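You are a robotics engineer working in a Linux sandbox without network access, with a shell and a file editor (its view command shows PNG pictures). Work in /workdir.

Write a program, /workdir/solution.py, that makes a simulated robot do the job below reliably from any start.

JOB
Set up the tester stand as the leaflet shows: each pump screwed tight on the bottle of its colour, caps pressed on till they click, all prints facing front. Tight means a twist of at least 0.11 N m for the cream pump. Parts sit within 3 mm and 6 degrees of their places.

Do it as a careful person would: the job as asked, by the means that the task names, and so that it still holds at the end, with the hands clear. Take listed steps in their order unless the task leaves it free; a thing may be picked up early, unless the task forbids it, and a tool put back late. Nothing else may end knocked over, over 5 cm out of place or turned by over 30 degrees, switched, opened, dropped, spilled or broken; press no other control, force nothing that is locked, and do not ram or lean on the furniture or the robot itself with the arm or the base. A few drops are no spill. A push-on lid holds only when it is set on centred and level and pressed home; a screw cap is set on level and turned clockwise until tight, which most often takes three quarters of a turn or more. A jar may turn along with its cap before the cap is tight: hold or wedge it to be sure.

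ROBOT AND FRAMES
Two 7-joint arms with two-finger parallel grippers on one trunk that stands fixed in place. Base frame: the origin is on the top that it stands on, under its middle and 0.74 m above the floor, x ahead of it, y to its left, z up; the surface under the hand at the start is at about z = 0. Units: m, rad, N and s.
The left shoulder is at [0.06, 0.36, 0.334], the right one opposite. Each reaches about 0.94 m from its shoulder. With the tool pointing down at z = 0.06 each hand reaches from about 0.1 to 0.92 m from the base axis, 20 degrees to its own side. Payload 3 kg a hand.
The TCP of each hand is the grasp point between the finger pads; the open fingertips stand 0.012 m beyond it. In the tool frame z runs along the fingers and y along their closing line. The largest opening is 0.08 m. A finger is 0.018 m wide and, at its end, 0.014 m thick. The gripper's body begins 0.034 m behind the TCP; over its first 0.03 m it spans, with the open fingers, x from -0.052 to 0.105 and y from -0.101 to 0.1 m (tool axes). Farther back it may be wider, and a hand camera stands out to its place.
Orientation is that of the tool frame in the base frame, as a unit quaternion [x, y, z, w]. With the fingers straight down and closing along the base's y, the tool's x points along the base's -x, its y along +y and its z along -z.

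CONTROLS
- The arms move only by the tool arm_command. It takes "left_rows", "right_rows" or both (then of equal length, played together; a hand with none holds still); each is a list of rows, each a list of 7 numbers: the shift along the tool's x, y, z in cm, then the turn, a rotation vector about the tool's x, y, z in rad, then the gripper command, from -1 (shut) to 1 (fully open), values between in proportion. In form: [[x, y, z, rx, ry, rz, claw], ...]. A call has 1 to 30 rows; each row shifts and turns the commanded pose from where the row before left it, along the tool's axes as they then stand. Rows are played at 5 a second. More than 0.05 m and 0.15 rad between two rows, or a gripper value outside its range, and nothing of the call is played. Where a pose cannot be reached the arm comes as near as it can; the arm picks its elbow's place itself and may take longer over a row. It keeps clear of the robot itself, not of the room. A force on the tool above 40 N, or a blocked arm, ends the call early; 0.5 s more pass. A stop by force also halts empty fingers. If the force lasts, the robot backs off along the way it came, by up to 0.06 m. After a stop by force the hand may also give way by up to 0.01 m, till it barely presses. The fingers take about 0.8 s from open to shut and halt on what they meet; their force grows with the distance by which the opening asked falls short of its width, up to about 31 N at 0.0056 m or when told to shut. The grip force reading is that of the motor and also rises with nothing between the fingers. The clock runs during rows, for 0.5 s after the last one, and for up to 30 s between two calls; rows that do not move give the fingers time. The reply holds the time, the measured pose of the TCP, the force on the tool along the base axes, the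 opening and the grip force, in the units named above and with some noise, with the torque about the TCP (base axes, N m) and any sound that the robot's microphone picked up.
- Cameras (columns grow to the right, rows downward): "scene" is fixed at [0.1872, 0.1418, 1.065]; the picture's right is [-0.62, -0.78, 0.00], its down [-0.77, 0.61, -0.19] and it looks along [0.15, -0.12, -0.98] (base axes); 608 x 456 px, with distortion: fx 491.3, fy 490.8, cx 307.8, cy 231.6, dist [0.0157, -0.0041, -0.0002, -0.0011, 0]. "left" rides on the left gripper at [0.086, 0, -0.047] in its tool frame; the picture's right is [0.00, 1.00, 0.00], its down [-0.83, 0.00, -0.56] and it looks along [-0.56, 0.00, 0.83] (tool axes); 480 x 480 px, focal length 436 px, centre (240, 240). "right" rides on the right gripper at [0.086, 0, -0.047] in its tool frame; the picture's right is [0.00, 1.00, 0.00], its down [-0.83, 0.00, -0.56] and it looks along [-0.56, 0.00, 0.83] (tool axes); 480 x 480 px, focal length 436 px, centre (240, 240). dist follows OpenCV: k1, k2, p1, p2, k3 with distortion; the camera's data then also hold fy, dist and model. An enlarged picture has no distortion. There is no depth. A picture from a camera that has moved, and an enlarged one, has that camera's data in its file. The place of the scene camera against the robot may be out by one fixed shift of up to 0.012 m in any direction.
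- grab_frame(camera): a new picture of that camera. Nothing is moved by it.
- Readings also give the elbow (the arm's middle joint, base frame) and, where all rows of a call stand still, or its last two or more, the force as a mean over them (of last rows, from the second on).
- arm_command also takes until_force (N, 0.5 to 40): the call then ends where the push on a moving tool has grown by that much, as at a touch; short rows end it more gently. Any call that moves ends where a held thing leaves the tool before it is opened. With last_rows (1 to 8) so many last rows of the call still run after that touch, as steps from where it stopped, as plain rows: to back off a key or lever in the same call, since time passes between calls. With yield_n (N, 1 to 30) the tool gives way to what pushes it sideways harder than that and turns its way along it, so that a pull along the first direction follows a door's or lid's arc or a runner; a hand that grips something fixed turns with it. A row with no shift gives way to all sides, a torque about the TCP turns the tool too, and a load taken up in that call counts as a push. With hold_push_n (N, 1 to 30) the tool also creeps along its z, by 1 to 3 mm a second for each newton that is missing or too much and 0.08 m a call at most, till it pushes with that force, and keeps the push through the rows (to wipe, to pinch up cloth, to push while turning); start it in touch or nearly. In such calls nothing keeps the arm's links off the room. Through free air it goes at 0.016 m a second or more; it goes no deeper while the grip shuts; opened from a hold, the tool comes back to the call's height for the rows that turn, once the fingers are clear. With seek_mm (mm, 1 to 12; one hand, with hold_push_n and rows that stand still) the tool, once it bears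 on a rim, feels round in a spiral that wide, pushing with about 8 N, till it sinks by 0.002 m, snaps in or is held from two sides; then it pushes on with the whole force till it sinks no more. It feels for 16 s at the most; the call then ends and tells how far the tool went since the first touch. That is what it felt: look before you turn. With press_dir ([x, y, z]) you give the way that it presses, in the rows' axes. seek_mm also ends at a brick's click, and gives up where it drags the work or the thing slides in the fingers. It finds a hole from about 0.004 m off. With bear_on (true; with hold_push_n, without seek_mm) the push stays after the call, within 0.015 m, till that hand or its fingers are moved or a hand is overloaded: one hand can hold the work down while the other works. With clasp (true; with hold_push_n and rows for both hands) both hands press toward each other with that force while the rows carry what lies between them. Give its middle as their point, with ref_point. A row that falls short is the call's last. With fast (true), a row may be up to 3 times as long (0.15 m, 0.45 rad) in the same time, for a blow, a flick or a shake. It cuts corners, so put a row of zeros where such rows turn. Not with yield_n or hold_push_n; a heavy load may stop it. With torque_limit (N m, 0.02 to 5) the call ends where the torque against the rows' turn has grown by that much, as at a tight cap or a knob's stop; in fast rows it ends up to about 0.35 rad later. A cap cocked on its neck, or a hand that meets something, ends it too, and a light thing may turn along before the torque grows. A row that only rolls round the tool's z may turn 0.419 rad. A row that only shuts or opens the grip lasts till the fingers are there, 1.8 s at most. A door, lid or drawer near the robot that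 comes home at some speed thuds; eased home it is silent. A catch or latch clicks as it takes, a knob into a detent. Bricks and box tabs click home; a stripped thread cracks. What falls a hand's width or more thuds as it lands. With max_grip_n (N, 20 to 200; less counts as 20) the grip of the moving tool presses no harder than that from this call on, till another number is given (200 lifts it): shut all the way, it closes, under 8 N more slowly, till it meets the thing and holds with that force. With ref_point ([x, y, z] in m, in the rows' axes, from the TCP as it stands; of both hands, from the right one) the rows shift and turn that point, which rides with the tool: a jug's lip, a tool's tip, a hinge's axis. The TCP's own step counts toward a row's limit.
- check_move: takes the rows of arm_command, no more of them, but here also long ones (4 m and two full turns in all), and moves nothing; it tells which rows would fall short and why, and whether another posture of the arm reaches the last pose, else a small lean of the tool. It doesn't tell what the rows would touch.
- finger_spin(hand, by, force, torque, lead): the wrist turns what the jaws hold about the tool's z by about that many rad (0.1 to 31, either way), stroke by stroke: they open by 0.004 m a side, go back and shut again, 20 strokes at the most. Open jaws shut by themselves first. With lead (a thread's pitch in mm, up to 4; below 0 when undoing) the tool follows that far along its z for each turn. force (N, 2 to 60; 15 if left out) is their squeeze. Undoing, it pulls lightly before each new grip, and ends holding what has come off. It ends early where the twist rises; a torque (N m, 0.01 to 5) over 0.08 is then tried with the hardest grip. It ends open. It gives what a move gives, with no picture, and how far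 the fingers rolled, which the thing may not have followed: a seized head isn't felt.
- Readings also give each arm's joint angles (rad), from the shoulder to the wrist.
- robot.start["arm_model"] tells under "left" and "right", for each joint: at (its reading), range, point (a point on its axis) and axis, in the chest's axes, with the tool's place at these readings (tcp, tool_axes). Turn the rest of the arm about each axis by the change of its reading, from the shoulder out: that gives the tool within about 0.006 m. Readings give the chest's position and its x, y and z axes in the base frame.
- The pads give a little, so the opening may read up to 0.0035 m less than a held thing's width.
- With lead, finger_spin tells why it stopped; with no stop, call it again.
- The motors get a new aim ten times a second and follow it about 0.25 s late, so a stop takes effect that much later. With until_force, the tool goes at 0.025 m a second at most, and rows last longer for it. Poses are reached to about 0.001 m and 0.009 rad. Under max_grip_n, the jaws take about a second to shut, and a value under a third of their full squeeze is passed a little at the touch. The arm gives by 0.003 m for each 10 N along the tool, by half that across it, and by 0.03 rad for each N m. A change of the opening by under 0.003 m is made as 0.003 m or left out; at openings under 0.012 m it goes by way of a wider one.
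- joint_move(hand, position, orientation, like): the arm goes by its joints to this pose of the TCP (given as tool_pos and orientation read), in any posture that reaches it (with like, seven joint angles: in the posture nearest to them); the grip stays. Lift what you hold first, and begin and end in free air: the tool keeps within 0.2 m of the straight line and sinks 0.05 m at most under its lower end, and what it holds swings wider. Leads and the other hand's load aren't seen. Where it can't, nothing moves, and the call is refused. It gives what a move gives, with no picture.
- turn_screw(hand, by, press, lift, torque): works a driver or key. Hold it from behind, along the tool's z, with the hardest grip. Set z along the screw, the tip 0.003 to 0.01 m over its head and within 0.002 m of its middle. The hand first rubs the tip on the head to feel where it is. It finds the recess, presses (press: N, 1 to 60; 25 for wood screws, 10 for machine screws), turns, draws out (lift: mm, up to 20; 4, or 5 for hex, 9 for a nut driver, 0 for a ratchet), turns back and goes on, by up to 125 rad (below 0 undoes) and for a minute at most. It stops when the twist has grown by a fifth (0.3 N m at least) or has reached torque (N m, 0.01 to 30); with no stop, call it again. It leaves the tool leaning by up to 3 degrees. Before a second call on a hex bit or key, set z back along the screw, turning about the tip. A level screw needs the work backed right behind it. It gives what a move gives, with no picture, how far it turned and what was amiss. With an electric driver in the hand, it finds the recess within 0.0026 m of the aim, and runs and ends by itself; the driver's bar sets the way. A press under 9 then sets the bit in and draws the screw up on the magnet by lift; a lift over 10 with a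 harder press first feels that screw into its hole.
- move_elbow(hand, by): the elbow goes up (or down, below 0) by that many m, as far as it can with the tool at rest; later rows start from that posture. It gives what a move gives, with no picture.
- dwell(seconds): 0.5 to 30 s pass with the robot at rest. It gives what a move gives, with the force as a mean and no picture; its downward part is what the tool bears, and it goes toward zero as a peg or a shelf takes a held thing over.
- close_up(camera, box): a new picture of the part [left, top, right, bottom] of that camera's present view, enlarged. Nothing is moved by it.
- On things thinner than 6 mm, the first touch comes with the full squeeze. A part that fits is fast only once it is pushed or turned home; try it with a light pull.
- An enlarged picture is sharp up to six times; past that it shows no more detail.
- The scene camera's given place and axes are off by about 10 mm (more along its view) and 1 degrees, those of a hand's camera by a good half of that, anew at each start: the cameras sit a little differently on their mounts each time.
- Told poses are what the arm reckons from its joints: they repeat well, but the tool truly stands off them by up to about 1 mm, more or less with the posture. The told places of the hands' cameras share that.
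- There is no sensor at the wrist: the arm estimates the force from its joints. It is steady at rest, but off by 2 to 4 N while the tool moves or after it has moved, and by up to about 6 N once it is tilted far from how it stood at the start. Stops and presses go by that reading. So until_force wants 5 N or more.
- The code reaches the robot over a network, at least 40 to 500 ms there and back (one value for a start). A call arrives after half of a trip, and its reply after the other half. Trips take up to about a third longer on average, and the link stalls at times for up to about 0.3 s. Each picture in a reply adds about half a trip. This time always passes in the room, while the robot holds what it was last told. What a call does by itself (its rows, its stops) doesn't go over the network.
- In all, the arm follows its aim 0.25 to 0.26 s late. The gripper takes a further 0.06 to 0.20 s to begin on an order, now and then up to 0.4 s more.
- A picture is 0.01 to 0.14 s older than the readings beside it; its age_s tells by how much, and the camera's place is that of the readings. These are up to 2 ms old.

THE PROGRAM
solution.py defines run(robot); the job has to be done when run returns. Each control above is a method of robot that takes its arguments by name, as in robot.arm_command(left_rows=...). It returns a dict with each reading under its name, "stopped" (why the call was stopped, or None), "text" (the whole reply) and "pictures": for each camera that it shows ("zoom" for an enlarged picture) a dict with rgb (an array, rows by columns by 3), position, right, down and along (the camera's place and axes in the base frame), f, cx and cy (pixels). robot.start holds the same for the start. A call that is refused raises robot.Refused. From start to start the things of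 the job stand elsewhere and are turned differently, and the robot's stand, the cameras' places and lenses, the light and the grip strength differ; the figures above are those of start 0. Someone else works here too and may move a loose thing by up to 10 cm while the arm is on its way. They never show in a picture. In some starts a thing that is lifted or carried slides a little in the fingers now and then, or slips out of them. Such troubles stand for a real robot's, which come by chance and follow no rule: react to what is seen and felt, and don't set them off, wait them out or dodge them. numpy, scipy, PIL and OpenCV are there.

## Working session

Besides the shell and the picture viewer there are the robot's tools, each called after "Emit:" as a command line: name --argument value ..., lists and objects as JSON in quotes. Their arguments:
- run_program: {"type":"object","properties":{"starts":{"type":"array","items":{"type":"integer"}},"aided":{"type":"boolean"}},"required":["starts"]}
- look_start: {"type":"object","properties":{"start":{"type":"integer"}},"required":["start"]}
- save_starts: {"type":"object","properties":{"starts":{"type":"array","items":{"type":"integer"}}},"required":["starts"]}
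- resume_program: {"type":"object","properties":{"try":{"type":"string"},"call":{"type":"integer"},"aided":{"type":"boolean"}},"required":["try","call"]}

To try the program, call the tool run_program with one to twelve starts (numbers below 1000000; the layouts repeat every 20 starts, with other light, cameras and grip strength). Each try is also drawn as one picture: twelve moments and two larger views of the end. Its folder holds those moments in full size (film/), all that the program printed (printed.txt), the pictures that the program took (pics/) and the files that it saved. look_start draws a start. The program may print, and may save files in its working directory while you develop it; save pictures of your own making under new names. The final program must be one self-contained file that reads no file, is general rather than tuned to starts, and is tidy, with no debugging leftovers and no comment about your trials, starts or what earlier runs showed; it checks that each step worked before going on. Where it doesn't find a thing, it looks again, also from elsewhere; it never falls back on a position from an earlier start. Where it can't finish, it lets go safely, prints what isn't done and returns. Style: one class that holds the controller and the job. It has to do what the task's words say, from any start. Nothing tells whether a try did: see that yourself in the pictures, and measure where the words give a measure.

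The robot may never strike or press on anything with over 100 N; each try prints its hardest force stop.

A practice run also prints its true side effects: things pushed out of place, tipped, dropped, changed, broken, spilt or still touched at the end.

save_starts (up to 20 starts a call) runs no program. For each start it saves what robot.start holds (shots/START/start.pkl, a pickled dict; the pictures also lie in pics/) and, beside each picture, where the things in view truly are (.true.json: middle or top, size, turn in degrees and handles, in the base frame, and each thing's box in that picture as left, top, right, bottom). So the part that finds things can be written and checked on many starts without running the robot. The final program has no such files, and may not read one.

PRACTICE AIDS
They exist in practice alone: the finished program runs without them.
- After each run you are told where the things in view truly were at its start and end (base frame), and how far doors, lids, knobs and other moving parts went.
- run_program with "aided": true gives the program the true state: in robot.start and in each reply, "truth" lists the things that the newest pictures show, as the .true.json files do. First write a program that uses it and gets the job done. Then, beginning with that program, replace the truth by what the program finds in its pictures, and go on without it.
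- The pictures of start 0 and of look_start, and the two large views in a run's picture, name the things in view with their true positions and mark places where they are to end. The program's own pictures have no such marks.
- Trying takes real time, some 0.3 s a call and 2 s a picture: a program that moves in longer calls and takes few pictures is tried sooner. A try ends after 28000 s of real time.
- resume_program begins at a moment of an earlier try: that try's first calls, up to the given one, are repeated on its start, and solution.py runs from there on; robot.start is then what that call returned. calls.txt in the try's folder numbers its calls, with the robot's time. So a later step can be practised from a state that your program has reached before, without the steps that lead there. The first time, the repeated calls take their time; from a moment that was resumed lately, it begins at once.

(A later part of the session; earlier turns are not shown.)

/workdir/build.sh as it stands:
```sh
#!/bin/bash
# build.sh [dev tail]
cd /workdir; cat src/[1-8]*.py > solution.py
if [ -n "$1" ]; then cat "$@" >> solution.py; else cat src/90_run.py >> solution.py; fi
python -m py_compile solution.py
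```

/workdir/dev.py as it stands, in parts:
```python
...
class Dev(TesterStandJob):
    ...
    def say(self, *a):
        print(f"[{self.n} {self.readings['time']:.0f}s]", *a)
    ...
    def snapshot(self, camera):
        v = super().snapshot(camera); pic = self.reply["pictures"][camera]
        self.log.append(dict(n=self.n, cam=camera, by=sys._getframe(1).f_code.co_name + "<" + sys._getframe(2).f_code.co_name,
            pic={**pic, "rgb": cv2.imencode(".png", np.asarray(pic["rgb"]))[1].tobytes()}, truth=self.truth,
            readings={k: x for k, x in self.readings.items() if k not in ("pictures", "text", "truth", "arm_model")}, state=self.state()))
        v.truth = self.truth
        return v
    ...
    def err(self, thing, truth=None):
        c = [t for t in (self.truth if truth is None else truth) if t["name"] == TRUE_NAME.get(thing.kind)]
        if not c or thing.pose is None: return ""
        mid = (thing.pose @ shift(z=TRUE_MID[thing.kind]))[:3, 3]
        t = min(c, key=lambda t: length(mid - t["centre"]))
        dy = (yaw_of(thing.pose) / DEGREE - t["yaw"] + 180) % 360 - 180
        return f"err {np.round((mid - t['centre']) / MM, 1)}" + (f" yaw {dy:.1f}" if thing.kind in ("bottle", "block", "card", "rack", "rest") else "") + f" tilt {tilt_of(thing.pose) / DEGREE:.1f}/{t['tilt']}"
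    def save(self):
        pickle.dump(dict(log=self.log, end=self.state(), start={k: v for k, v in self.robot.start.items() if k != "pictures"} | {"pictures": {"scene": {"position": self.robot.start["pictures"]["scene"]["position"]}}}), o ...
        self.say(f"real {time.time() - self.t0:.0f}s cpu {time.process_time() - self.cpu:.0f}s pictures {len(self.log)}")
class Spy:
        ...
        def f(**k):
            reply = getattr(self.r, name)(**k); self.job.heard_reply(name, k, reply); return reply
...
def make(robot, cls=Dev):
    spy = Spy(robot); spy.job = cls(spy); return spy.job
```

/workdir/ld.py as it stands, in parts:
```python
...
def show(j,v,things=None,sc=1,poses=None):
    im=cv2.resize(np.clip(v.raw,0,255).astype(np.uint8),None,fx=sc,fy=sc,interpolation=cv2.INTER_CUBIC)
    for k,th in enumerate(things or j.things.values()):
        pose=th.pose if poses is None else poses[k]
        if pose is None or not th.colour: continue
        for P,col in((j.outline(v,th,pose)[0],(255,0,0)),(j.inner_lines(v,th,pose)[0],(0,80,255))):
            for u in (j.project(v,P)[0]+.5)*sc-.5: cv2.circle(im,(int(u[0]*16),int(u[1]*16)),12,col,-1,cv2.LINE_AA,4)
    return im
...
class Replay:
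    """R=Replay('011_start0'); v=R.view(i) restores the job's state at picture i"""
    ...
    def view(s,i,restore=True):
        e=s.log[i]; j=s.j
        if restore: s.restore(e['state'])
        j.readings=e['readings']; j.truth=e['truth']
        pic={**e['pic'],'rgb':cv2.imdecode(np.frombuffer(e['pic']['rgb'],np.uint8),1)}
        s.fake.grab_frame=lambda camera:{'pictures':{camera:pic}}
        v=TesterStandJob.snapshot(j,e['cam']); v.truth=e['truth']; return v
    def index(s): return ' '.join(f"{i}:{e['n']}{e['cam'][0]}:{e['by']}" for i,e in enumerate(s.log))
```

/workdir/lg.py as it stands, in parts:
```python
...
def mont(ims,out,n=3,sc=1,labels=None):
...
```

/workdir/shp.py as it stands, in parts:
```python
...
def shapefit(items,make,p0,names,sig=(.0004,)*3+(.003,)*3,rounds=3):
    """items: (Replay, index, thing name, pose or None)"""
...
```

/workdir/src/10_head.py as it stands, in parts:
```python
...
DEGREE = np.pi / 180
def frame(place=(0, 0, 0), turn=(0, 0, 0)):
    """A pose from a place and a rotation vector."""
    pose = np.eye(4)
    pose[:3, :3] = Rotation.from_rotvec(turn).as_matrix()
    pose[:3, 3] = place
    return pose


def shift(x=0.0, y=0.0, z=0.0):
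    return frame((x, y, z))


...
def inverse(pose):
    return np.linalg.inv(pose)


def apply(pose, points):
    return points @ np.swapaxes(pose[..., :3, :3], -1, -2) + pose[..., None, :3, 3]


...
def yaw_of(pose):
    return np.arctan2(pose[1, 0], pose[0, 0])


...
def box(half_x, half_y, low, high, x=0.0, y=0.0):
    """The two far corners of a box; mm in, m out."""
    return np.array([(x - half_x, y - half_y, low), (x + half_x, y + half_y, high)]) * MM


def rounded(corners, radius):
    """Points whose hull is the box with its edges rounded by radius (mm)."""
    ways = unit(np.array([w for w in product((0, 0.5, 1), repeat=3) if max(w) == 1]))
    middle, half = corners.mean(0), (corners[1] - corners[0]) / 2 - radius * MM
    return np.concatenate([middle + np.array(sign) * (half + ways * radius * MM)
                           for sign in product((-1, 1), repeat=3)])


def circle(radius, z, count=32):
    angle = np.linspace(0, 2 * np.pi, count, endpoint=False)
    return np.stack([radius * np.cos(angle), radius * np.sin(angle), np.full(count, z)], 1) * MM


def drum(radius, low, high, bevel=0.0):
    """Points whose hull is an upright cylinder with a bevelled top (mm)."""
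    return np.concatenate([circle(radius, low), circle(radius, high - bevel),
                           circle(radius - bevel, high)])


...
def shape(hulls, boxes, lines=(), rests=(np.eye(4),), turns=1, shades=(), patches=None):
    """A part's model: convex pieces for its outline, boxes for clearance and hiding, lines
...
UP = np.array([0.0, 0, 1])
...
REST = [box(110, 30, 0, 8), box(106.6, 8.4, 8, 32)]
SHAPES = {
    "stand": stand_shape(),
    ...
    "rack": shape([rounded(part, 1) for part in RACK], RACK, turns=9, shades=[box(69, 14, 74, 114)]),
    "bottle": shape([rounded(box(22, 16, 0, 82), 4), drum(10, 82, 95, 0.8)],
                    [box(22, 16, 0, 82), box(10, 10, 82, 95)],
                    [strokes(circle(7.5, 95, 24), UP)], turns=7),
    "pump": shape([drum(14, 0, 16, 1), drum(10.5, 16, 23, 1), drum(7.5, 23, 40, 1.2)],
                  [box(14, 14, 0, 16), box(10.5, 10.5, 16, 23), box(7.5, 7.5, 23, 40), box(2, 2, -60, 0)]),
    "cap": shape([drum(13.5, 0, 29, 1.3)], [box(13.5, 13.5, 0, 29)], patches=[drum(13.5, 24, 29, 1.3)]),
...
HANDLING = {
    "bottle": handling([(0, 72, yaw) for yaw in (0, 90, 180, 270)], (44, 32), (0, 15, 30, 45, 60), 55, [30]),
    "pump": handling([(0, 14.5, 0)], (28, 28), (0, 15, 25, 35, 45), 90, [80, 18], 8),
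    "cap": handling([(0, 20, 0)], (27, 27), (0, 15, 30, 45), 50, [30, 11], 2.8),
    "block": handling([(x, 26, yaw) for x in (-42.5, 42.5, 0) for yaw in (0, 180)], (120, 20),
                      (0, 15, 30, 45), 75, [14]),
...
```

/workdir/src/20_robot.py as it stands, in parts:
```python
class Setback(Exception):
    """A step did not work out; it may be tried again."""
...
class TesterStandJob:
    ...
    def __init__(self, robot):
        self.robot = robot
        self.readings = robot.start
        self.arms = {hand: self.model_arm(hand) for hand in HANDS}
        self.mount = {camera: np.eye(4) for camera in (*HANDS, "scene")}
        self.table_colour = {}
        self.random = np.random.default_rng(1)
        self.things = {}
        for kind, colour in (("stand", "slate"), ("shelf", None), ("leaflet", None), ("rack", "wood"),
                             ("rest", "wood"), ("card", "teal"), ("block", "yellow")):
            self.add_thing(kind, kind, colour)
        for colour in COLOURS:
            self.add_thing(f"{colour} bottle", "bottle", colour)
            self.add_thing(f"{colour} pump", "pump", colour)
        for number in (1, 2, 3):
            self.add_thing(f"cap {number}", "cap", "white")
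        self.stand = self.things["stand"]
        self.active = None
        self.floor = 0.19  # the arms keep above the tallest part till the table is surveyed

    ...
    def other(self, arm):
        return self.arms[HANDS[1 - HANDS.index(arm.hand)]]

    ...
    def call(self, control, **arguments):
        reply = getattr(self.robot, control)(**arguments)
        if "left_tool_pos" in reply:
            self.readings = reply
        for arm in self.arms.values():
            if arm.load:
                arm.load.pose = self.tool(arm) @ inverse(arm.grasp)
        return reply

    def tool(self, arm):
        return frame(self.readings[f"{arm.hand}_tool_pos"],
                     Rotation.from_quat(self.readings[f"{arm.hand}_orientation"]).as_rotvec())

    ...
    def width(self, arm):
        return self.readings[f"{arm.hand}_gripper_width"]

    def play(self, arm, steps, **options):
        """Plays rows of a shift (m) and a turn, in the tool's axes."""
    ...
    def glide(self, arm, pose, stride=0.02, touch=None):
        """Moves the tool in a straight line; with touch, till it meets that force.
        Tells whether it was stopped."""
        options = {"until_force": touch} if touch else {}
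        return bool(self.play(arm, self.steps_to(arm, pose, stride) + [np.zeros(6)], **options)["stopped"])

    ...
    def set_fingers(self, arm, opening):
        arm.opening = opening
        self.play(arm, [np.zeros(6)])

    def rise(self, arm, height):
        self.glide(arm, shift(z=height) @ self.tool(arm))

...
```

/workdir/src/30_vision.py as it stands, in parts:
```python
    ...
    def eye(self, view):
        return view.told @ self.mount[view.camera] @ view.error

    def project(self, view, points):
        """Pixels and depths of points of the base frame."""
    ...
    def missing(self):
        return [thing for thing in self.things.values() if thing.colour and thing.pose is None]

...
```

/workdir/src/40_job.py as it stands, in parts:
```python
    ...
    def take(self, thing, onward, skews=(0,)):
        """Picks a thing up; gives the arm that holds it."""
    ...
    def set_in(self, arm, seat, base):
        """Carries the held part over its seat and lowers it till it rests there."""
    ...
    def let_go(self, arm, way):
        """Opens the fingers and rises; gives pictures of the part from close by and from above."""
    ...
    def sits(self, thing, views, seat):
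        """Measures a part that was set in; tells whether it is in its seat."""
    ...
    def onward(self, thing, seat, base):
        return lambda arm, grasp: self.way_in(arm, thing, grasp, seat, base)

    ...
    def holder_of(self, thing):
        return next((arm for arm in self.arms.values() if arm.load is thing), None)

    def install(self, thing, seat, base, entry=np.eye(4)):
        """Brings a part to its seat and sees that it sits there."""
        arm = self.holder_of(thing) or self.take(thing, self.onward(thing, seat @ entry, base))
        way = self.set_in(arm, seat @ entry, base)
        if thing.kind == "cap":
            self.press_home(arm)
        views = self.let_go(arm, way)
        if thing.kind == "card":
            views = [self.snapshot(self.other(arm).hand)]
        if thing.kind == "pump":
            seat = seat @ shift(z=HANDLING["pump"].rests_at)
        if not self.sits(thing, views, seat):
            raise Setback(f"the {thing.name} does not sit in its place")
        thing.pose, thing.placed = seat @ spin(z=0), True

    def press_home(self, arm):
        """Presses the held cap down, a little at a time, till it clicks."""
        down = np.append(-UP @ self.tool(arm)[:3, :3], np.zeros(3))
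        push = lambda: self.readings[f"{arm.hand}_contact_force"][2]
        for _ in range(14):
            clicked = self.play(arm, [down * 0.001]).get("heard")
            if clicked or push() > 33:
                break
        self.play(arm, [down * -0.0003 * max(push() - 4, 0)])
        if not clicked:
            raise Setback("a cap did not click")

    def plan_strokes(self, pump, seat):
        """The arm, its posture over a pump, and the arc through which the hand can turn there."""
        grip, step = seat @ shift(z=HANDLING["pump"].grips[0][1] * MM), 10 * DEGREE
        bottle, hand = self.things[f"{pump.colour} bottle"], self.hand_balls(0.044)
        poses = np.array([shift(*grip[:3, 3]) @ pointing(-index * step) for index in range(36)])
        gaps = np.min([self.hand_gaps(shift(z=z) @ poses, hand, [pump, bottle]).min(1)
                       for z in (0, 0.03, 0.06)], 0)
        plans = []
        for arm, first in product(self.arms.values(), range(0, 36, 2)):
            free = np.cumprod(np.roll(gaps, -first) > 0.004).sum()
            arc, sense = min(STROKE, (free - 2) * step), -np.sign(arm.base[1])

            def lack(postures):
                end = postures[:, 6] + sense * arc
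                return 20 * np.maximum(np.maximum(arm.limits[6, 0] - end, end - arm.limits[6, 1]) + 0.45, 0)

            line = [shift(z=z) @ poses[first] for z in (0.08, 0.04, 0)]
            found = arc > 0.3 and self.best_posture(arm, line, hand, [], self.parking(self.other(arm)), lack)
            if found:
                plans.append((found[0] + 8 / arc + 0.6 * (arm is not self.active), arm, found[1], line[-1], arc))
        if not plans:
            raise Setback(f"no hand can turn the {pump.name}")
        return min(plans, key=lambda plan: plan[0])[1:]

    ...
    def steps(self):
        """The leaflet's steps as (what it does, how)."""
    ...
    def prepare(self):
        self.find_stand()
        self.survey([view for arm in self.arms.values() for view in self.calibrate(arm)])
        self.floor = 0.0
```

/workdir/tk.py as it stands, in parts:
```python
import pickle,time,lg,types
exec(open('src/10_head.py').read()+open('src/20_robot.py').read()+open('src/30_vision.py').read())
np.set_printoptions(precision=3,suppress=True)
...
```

View /workdir/pics/a.png

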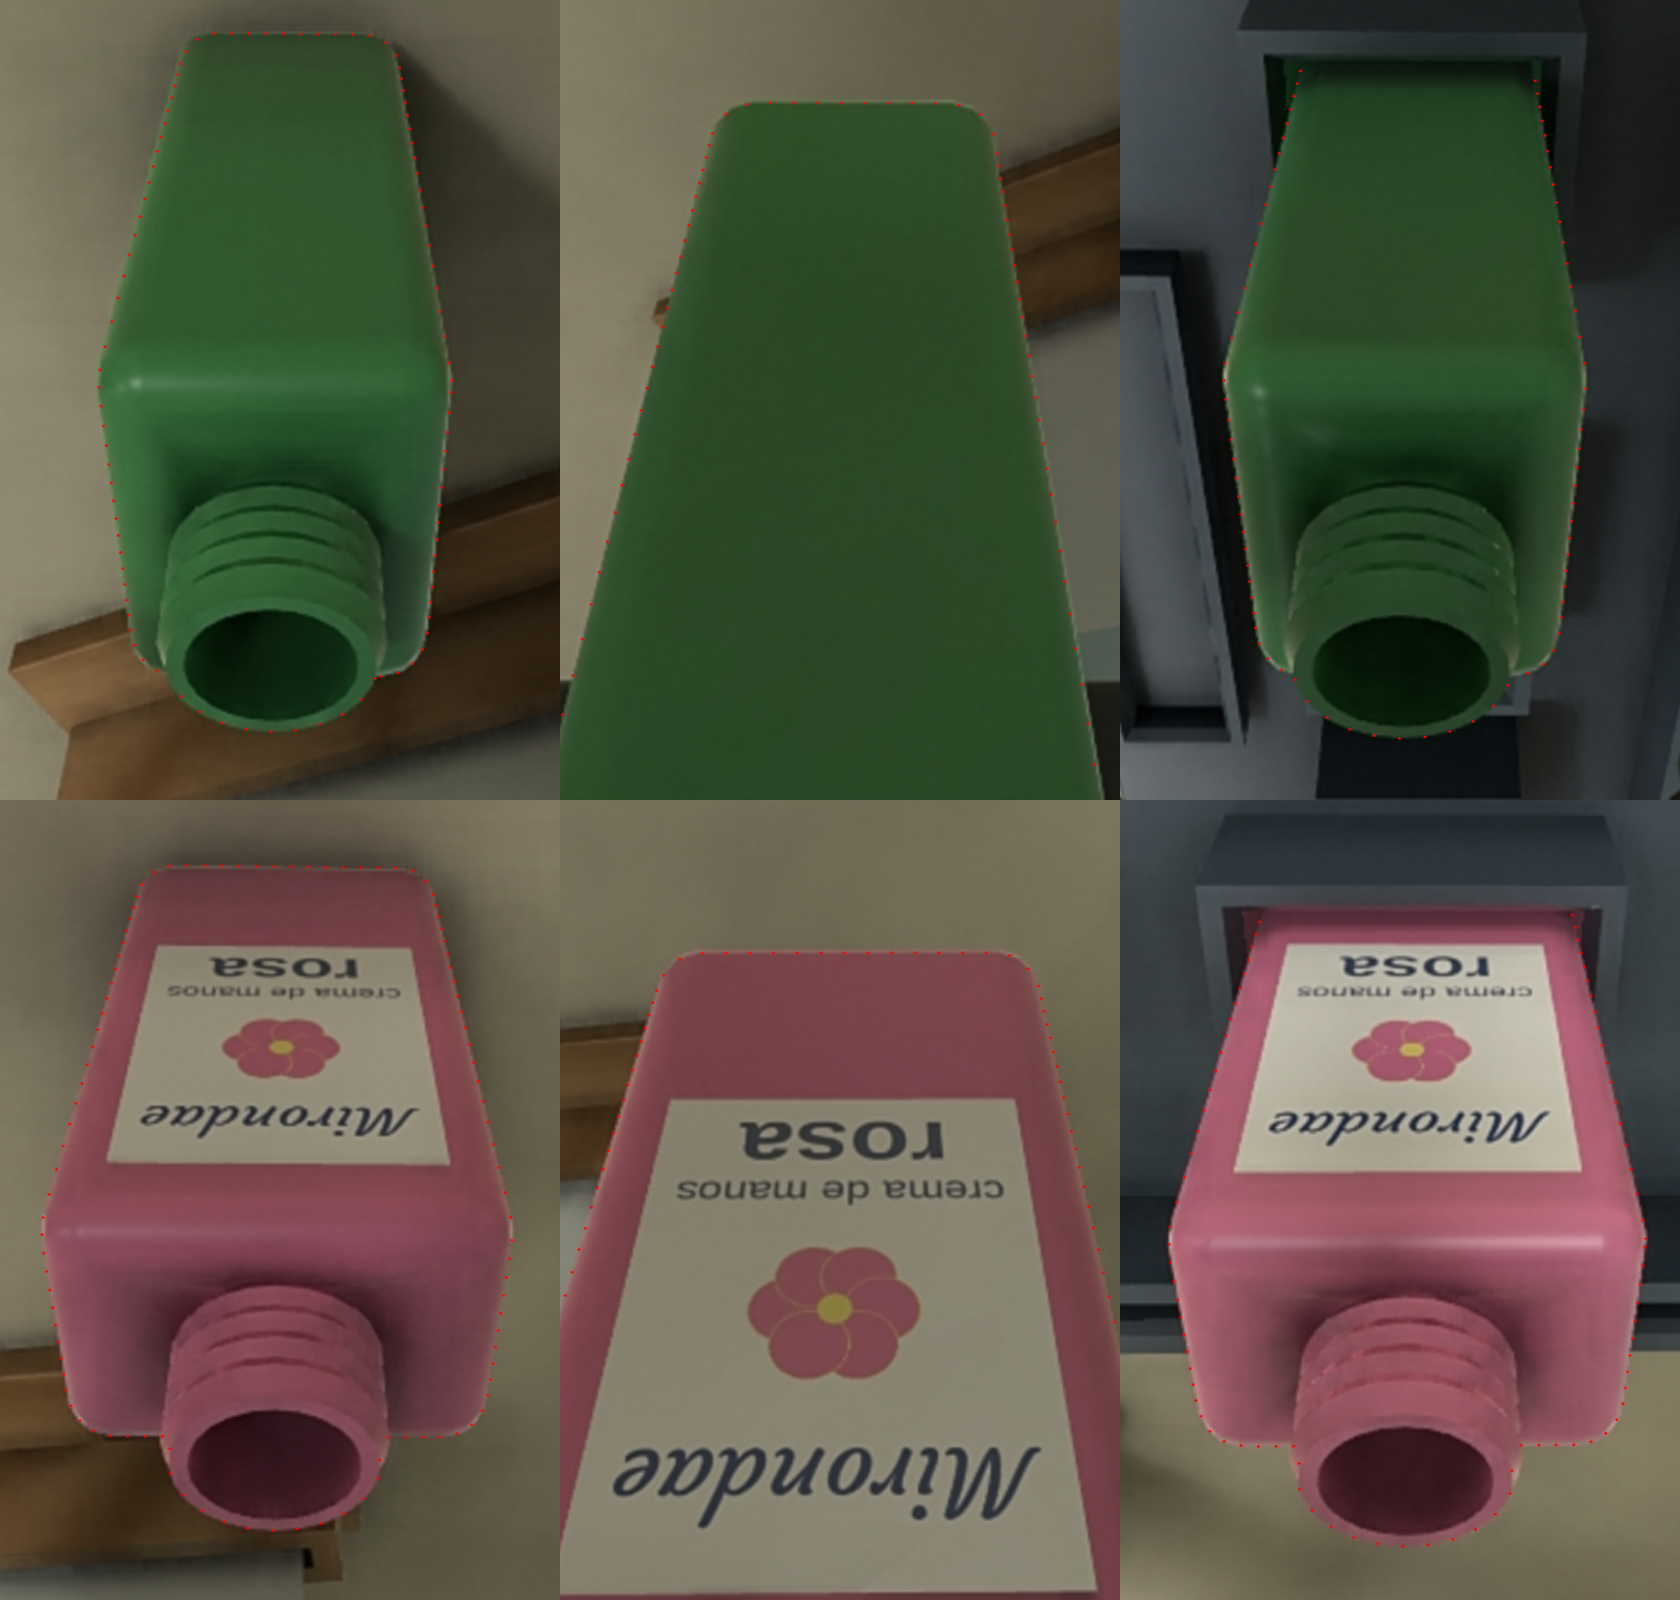

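```bash
cd /workdir && cat > shp2.py <<'EOF'
from shp import *
R=Replay('014_start0')
n='green pump'
items=[(R,44,n,R.log[45]['state']['things'][n][0]),(R,45,n,None),(R,46,n,None),(R,47,n,None),(R,44,'orange pump',None),(R,44,'pink pump',None),(R,45,'orange pump',None)]
R.view(47); items[3]=(R,47,n,R.j.tool(R.j.arms['left'])@inverse(R.log[46]['state']['arms']['left'][1]))
mk=lambda r0,b0,r1,h1,r2,h2,b2,rt,lt,rh,lh,lc:[drum(r0,0,16,b0),drum(r1,16,h1,1),drum(r2,23,h2,b2),drum(rt,lt,0),np.vstack([drum(rh,lh,0),circle(rt,lc)])]
p,D=shapefit(items,mk,(14,1,10.5,23,7.5,40,1.2,2,-60,4.5,-14,-18),'r0 b0 r1 h1 r2 h2 b2 rt lt rh lh lc'.split())
ims=[]
for (R,i,n,pose),d in list(zip(items,D))[1:4]:
    v=R.view(i); th=R.j.things[n]; pose=th.pose if pose is None else pose; th.shape=shape(mk(*p),th.shape.boxes)
    im=show(R.j,v,[th],3.5,[pose@frame(d[:3]*.0004,d[3:]*.003)]); c=(R.j.project(v,apply(pose,np.array([[0,0,.0]])))[0][0]*3.5).astype(int); c=np.clip(c,[280,500],[1400,1180]); ims.append(im[c[1]-500:c[1]+500,c[0]-280:c[0]+280])
lg.mont(ims,'pics/a.png',3,1)
EOF
time python shp2.py
```

```text
0 {'r0': 14.03, 'b0': -0.09, 'r1': 10.52, 'h1': 23.13, 'r2': 7.42, 'h2': 39.77, 'b2': 1.29, 'rt': 1.85, 'lt': -60.36, 'rh': 3.98, 'lh': -11.65, 'lc': -19.65} med 0.43 meanD [ 0.21 -0.11  0.12  1.08 -0.18  0.03]
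1 {'r0': 14.07, 'b0': -0.02, 'r1': 9.85, 'h1': 24.6, 'r2': 7.3, 'h2': 39.99, 'b2': 1.39, 'rt': 1.86, 'lt': -60.68, 'rh': 3.95, 'lh': -15.41, 'lc': -12.65} med 0.43 meanD [ 0.36 -0.12  0.06  0.62  0.13  0.04]
2 {'r0': 14.06, 'b0': -0.04, 'r1': 9.66, 'h1': 25.03, 'r2': 7.31, 'h2': 39.94, 'b2': 1.32, 'rt': 1.86, 'lt': -60.57, 'rh': 4.0, 'lh': -15.41, 'lc': -17.34} med 0.37 meanD [ 0.33 -0.12  0.05  0.8   0.17  0.03]
real	0m4.079s
user	0m6.361s
sys	0m0.087s
```

View /workdir/pics/a.png

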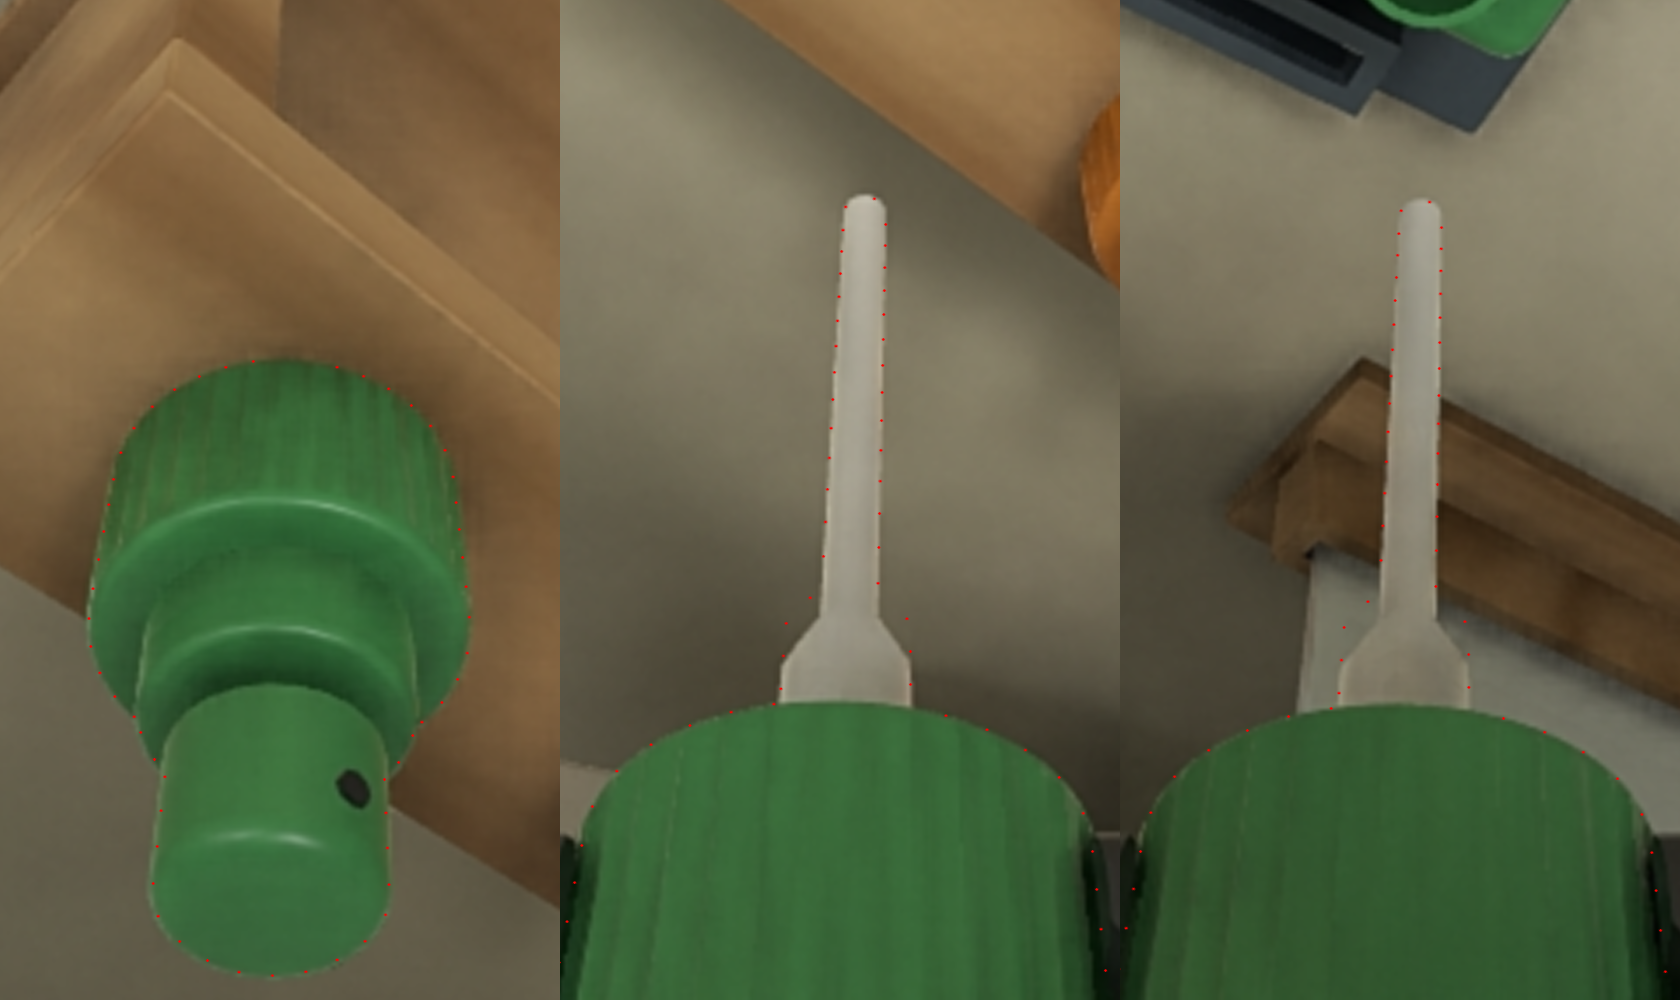

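```bash
cd /workdir && python - <<'EOF'
import re
p='src/10_head.py'; s=open(p).read()
s=s.replace('''    "bottle": shape([rounded(box(22, 16, 0, 82), 4), drum(10, 82, 95, 0.8)],''','''    "bottle": shape([rounded(box(22, 16, 0, 82), 5.2), np.vstack([drum(9.8, 82, 91), circle(9, 95.2)])],''')
s=s.replace('''    "pump": shape([drum(14, 0, 16, 1), drum(10.5, 16, 23, 1), drum(7.5, 23, 40, 1.2)],
                  [box(14, 14, 0, 16), box(10.5, 10.5, 16, 23), box(7.5, 7.5, 23, 40), box(2, 2, -60, 0)]),''','''    "pump": shape(PUMP + [drum(1.9, -60.5, 0), np.vstack([drum(4, -10, 0), circle(1.9, -16)])],
                  [box(14, 14, 0, 16), box(10, 10, 16, 24), box(7.5, 7.5, 24, 40), box(2, 2, -60, 0)],
                  patches=PUMP),''')
s=s.replace('''SHAPES = {''','''PUMP = [drum(14, 0, 16, 0.5), drum(10, 16, 24, 1), drum(7.4, 24, 40, 1.3)]
SHAPES = {''')
open(p,'w').write(s)
p='src/40_job.py'; s=open(p).read()
a=s.index('    def install('); b=s.index('    def plan_strokes(')
s=s[:a]+'''    def install(self, thing, seat, base, entry=np.eye(4)):
        """Brings a part to its seat and sees that it sits there."""
        arm = self.holder_of(thing) or self.take(thing, self.onward(thing, seat @ entry, base))
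        self.clicked = False
        views = self.let_go(arm, self.set_in(arm, seat @ entry, base))
        if thing.kind == "card":
            views = [self.snapshot(self.other(arm).hand)]
        if not self.sits(thing, views, seat @ shift(z=HANDLING[thing.kind].rests_at)):
            raise Setback(f"the {thing.name} does not sit in its place")
        if thing.kind == "cap":
            self.press_home(arm, thing)
        thing.pose, thing.placed = seat @ shift(z=HANDLING[thing.kind].rests_at * (thing.kind == "pump")), True

    def press_home(self, arm, cap):
        """Presses a cap down with shut fingers, a little at a time, till it clicks."""
        self.set_fingers(arm, 0.0)
        above = self.tool(arm)
        tip = apply(above, np.array([[-0.007 * np.clip(10 * above[2, 0], -1, 1), 0, 0.012]]))[0]
        top = cap.pose[:3, 3] + cap.shape.boxes[0, 1, 2] * UP
        self.glide(arm, shift(*top - tip + 0.02 * UP) @ above)
        self.glide(arm, shift(*top - tip + 0.002 * UP) @ above, 0.005, touch=8)
        down = np.append(-0.001 * above[2, :3], np.zeros(3))
        for _ in range(20):
            if self.clicked or self.readings[f"{arm.hand}_contact_force"][2] > 32:
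                break
            self.play(arm, [down])
        self.rise(arm, 0.06)
        if not self.clicked:
            raise Setback("a cap did not click")

'''+s[b:]
open(p,'w').write(s)
p='src/20_robot.py'; s=open(p).read()
s=s.replace('''            self.readings = reply
        for arm''','''            self.readings = reply
        self.clicked |= bool(reply.get("heard"))
        for arm''')
s=s.replace("        self.active = None\n","        self.active, self.clicked = None, False\n")
open(p,'w').write(s)
EOF
cat > r_full.py <<'EOF'
class Raw(Dev):
    def measure_load(self, arm, views=None):
        thing = arm.load
        if self.width(arm) < arm.held_width - 0.002 - 0.1 * arm.held_width:
            arm.load = None
            raise Setback(f"the {thing.name} slipped out of the fingers")
        views or self.snapshot(arm.hand)
def run(robot):
    j = make(robot, Raw)
    try:
        j.prepare()
        j.say("stand", j.stand.pose[:3, 3], round(yaw_of(j.stand.pose) / DEGREE, 2), "missing", [t.name for t in j.missing()])
        for name, (f, th, *rest) in j.steps():
            f(th, *rest)
            j.say("done", name, j.active.hand, j.err(th))
    except Setback as e:
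        j.say("SETBACK", e)
    except Exception:
        traceback.print_exc(file=sys.stdout)
    finally:
        j.save()
EOF
./build.sh dev.py r_full.py
```

```text
(no output)
```

Emit:
run_program --starts '[0,2,3,5]' --aided true

```text
start 0: the program ran to its end; ended at 116 s after 69 calls; force stops 0; side effects: ts bottle0 is still touched; picture: runs/015_start0/film.png
truly, at the start (base frame, m): hand cream bottle middle [0.435, 0.359, 0.048], turned -31.0 degrees; hand cream bottle middle [0.445, 0.474, 0.048], turned -103.0 degrees; hand cream bottle middle [0.31, 0.375, 0.048], turned -45.0 degrees; poster card middle [0.547, 0.353, 0.098], turned -96.0 degrees; price block middle [0.153, 0.182, 0.013], turned -5.0 degrees; cream pump middle [0.462, -0.121, 0.064], turned -111.0 degrees; dust cap middle [0.177, -0.104, 0.015], turned -109.0 degrees; cream pump middle [0.5, -0.018, 0.064], turned -111.0 degrees; dust cap middle [0.269, -0.129, 0.015], turned -70.0 degrees; cream pump middle [0.481, -0.07, 0.064], turned -111.0 degrees; dust cap middle [0.251, -0.294, 0.015], turned -144.0 degrees; pump rack middle [0.481, -0.07, 0.037], turned -111.0 degrees; leaflet middle [0.684, 0.1, 0.273], turned -90.0 degrees; card rest middle [0.547, 0.353, 0.016], turned -96.0 degrees
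truly, at the end (base frame, m): hand cream bottle middle [0.36, 0.184, 0.079], turned -90.0 degrees; hand cream bottle middle [0.445, 0.474, 0.048], turned -103.0 degrees; poster card middle [0.547, 0.353, 0.098], turned -96.0 degrees; price block middle [0.153, 0.182, 0.013], turned -5.0 degrees; cream pump middle [0.462, -0.121, 0.064], turned -111.0 degrees; dust cap middle [0.177, -0.104, 0.015], turned -109.0 degrees; cream pump middle [0.5, -0.018, 0.064], turned -111.0 degrees; dust cap middle [0.269, -0.129, 0.015], turned -70.0 degrees; cream pump middle [0.481, -0.07, 0.064], turned -111.0 degrees; dust cap middle [0.251, -0.294, 0.015], turned -144.0 degrees; card rest middle [0.547, 0.353, 0.016], turned -96.0 degrees; pump rack middle [0.481, -0.07, 0.037], turned -111.0 degrees; leaflet middle [0.684, 0.1, 0.273], turned -90.0 degrees
[50 80s] stand [0.3595 0.0991 0.    ] -89.84 missing []
[69 116s] SETBACK the green bottle stopped 19 mm short of its seat
[69 116s] real 97s cpu 9s pictures 25

start 2: the program ran to its end; ended at 853 s after 521 calls; force stops 0; side effects: none; picture: runs/015_start2/film.png
truly, at the start (base frame, m): hand cream bottle middle [0.246, 0.535, 0.048], turned -61.0 degrees; hand cream bottle middle [0.394, 0.555, 0.048], turned -104.0 degrees; hand cream bottle middle [0.382, 0.423, 0.048], turned -73.0 degrees; poster card middle [0.49, 0.538, 0.098], turned -97.0 degrees; price block middle [0.229, 0.102, 0.013], turned 117.0 degrees; cream pump middle [0.386, -0.195, 0.064], turned -116.0 degrees; dust cap middle [0.415, 0.024, 0.015], turned -126.0 degrees; cream pump middle [0.435, -0.097, 0.064], turned -116.0 degrees; dust cap middle [0.158, -0.039, 0.015], turned -60.0 degrees; cream pump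 middle [0.411, -0.146, 0.064], turned -116.0 degrees; dust cap middle [0.231, -0.04, 0.015], turned 3.0 degrees; leaflet middle [0.684, 0.2, 0.273], turned -90.0 degrees; card rest middle [0.49, 0.538, 0.016], turned -97.0 degrees; pump rack middle [0.411, -0.146, 0.037], turned -116.0 degrees
truly, at the end (base frame, m): hand cream bottle middle [0.36, 0.285, 0.06], turned -89.0 degrees; hand cream bottle middle [0.36, 0.2, 0.06], turned -89.0 degrees; hand cream bottle middle [0.36, 0.115, 0.06], turned -90.0 degrees; poster card middle [0.422, 0.2, 0.102], turned -90.0 degrees; price block middle [0.306, 0.199, 0.025], turned -90.0 degrees; cream pump middle [0.36, 0.285, 0.084], turned 91.0 degrees; dust cap middle [0.36, 0.285, 0.126], turned -105.0 degrees; cream pump middle [0.36, 0.2, 0.084], turned 94.0 degrees; dust cap middle [0.36, 0.115, 0.126], turned -64.0 degrees; cream pump middle [0.36, 0.115, 0.084], turned 83.0 degrees; dust cap middle [0.36, 0.2, 0.126], turned 19.0 degrees; leaflet middle [0.684, 0.2, 0.273], turned -90.0 degrees; pump rack middle [0.411, -0.146, 0.037], turned -116.0 degrees
[48 74s] stand [0.3605 0.2    0.    ] -90.03 missing []
[77 120s] done the green bottle in its socket left err [ 0.5 -0.  -0.5] yaw -0.0 tilt 0.0/0
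[104 156s] done the pink bottle in its socket left err [-0.5  1.  -0.5] yaw -0.0 tilt 0.0/0
[130 189s] done the orange bottle in its socket left err [-0.6 -0.  -0.5] yaw -0.0 tilt 0.0/0
[162 229s] done the green pump on its bottle left err [ 0.5 -0.   0. ] tilt 0.0/0
[203 330s] STOP finger_spin the twist at the wrist rose to the torque asked for
[210 351s] done the green pump screwed tight right err [ 0.6 -0.2  0. ] tilt 0.0/0
[237 387s] done the pink pump on its bottle right err [ 0.5 -0.   0. ] tilt 0.0/0
[266 466s] STOP finger_spin the twist at the wrist rose to the torque asked for
[273 487s] done the pink pump screwed tight right err [ 0.5 -0.   0. ] tilt 0.0/0
[297 519s] done the orange pump on its bottle right err [0.4 1.  0. ] tilt 0.0/0
[331 605s] STOP finger_spin the twist at the wrist rose to the torque asked for
[338 627s] done the orange pump screwed tight right err [-0.1 -0.7  0. ] tilt 0.0/0
[382 674s] heard snap
[383 677s] done a cap on the green pump right err [ 0.5 -0.  -2.5] tilt 0.0/0
[424 724s] heard snap
[425 727s] done a cap on the pink pump right err [ 0.5 -0.  -2.5] tilt 0.0/0
[462 771s] heard snap
[463 773s] done a cap on the orange pump right err [ 0.4 -0.  -2.5] tilt 0.0/0
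[487 803s] done the price block in its slot right err [0.5 1.  0. ] yaw -0.0 tilt 0.0/0
[521 852s] done the card in its slot right err [-1.5 -0.   0. ] yaw -0.0 tilt 0.0/1
[521 852s] real 744s cpu 39s pictures 116

start 3: the program ran to its end; ended at 171 s after 105 calls; force stops 0; side effects: ts bottle1 is still touched; picture: runs/015_start3/film.png
truly, at the start (base frame, m): hand cream bottle middle [0.45, 0.506, 0.048], turned -73.0 degrees; hand cream bottle middle [0.208, 0.6, 0.048], turned -14.0 degrees; hand cream bottle middle [0.355, 0.432, 0.048], turned -34.0 degrees; poster card middle [0.524, 0.437, 0.098], turned -91.0 degrees; price block middle [0.093, 0.089, 0.013], turned -21.0 degrees; cream pump middle [0.487, -0.112, 0.064], turned -81.0 degrees; dust cap middle [0.347, -0.036, 0.015], turned 171.0 degrees; cream pump middle [0.47, -0.004, 0.064], turned -81.0 degrees; dust cap middle [0.339, -0.083, 0.015], turned -102.0 degrees; cream pump middle [0.478, -0.058, 0.064], turned -81.0 degrees; dust cap middle [0.214, -0.049, 0.015], turned 159.0 degrees; leaflet middle [0.684, 0.2, 0.273], turned -90.0 degrees; pump rack middle [0.478, -0.058, 0.037], turned -81.0 degrees; card rest middle [0.524, 0.437, 0.016], turned -91.0 degrees
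truly, at the end (base frame, m): hand cream bottle middle [0.36, 0.284, 0.06], turned -90.0 degrees; hand cream bottle middle [0.361, 0.198, 0.08], turned -90.0 degrees; price block middle [0.093, 0.089, 0.013], turned -21.0 degrees; cream pump middle [0.487, -0.112, 0.064], turned -81.0 degrees; dust cap middle [0.214, -0.049, 0.015], turned 159.0 degrees; pump rack middle [0.478, -0.058, 0.037], turned -81.0 degrees; leaflet middle [0.684, 0.2, 0.273], turned -90.0 degrees
[55 92s] stand [0.3614 0.1986 0.    ] -89.81 missing []
[86 142s] done the green bottle in its socket left err [ 1.2 -0.4 -0.5] yaw 0.2 tilt 0.0/0
[105 171s] SETBACK the pink bottle stopped 20 mm short of its seat
[105 171s] real 140s cpu 15s pictures 34

start 5: the program ran to its end; ended at 547 s after 273 calls; force stops 0; side effects: ts pump2 is still touched; picture: runs/015_start5/film.png
truly, at the start (base frame, m): hand cream bottle middle [0.303, 0.21, 0.048], turned -76.0 degrees; hand cream bottle middle [0.23, 0.182, 0.048], turned -6.0 degrees; hand cream bottle middle [0.369, 0.155, 0.048], turned 147.0 degrees; poster card middle [0.54, 0.097, 0.098], turned -79.0 degrees; price block middle [0.253, 0.066, 0.013], turned -106.0 degrees; cream pump middle [0.379, -0.477, 0.064], turned -104.0 degrees; dust cap middle [0.268, -0.32, 0.015], turned -69.0 degrees; cream pump middle [0.406, -0.37, 0.064], turned -104.0 degrees; dust cap middle [0.276, -0.369, 0.015], turned -101.0 degrees; cream pump middle [0.393, -0.424, 0.064], turned -104.0 degrees; dust cap middle [0.265, -0.437, 0.015], turned -120.0 degrees; leaflet middle [0.683, -0.113, 0.273], turned -91.0 degrees; pump rack middle [0.393, -0.424, 0.037], turned -104.0 degrees; card rest middle [0.54, 0.097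, 0.016], turned -79.0 degrees
truly, at the end (base frame, m): hand cream bottle middle [0.36, -0.1, 0.06], turned -88.0 degrees; hand cream bottle middle [0.36, -0.185, 0.06], turned -90.0 degrees; poster card middle [0.54, 0.097, 0.098], turned -79.0 degrees; dust cap middle [0.268, -0.32, 0.015], turned -69.0 degrees; cream pump middle [0.36, -0.1, 0.084], turned 124.0 degrees; dust cap middle [0.276, -0.369, 0.015], turned -101.0 degrees; cream pump middle [0.361, -0.186, 0.097], turned -64.0 degrees; dust cap middle [0.265, -0.437, 0.015], turned -120.0 degrees; pump rack middle [0.393, -0.424, 0.037], turned -104.0 degrees; leaflet middle [0.683, -0.113, 0.273], turned -91.0 degrees; card rest middle [0.54, 0.097, 0.016], turned -79.0 degrees
[45 77s] stand [ 0.3604 -0.0995  0.    ] -90.0 missing []
[69 121s] done the green bottle in its socket right err [ 0.4  0.5 -0.5] yaw 0.0 tilt 0.0/0
[100 169s] done the pink bottle in its socket right err [-0.6  0.5 -0.5] yaw 0.0 tilt 0.0/0
[124 210s] done the orange bottle in its socket right err [ 0.4  0.5 -0.5] yaw 0.0 tilt 0.0/0
[149 249s] done the green pump on its bottle right err [0.4 0.5 0. ] tilt 0.0/0
[181 340s] STOP finger_spin the twist at the wrist rose to the torque asked for
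[188 363s] done the green pump screwed tight right err [0.2 0.8 0. ] tilt 0.0/0
[215 402s] done the pink pump on its bottle right err [0.4 0.5 0. ] tilt 0.0/0
[247 493s] STOP finger_spin the twist at the wrist rose to the torque asked for
[254 517s] done the pink pump screwed tight right err [-0.3  0.5  0. ] tilt 0.0/0
[273 547s] SETBACK the orange pump stopped 5 mm short of its seat
[273 547s] real 504s cpu 22s pictures 70
```

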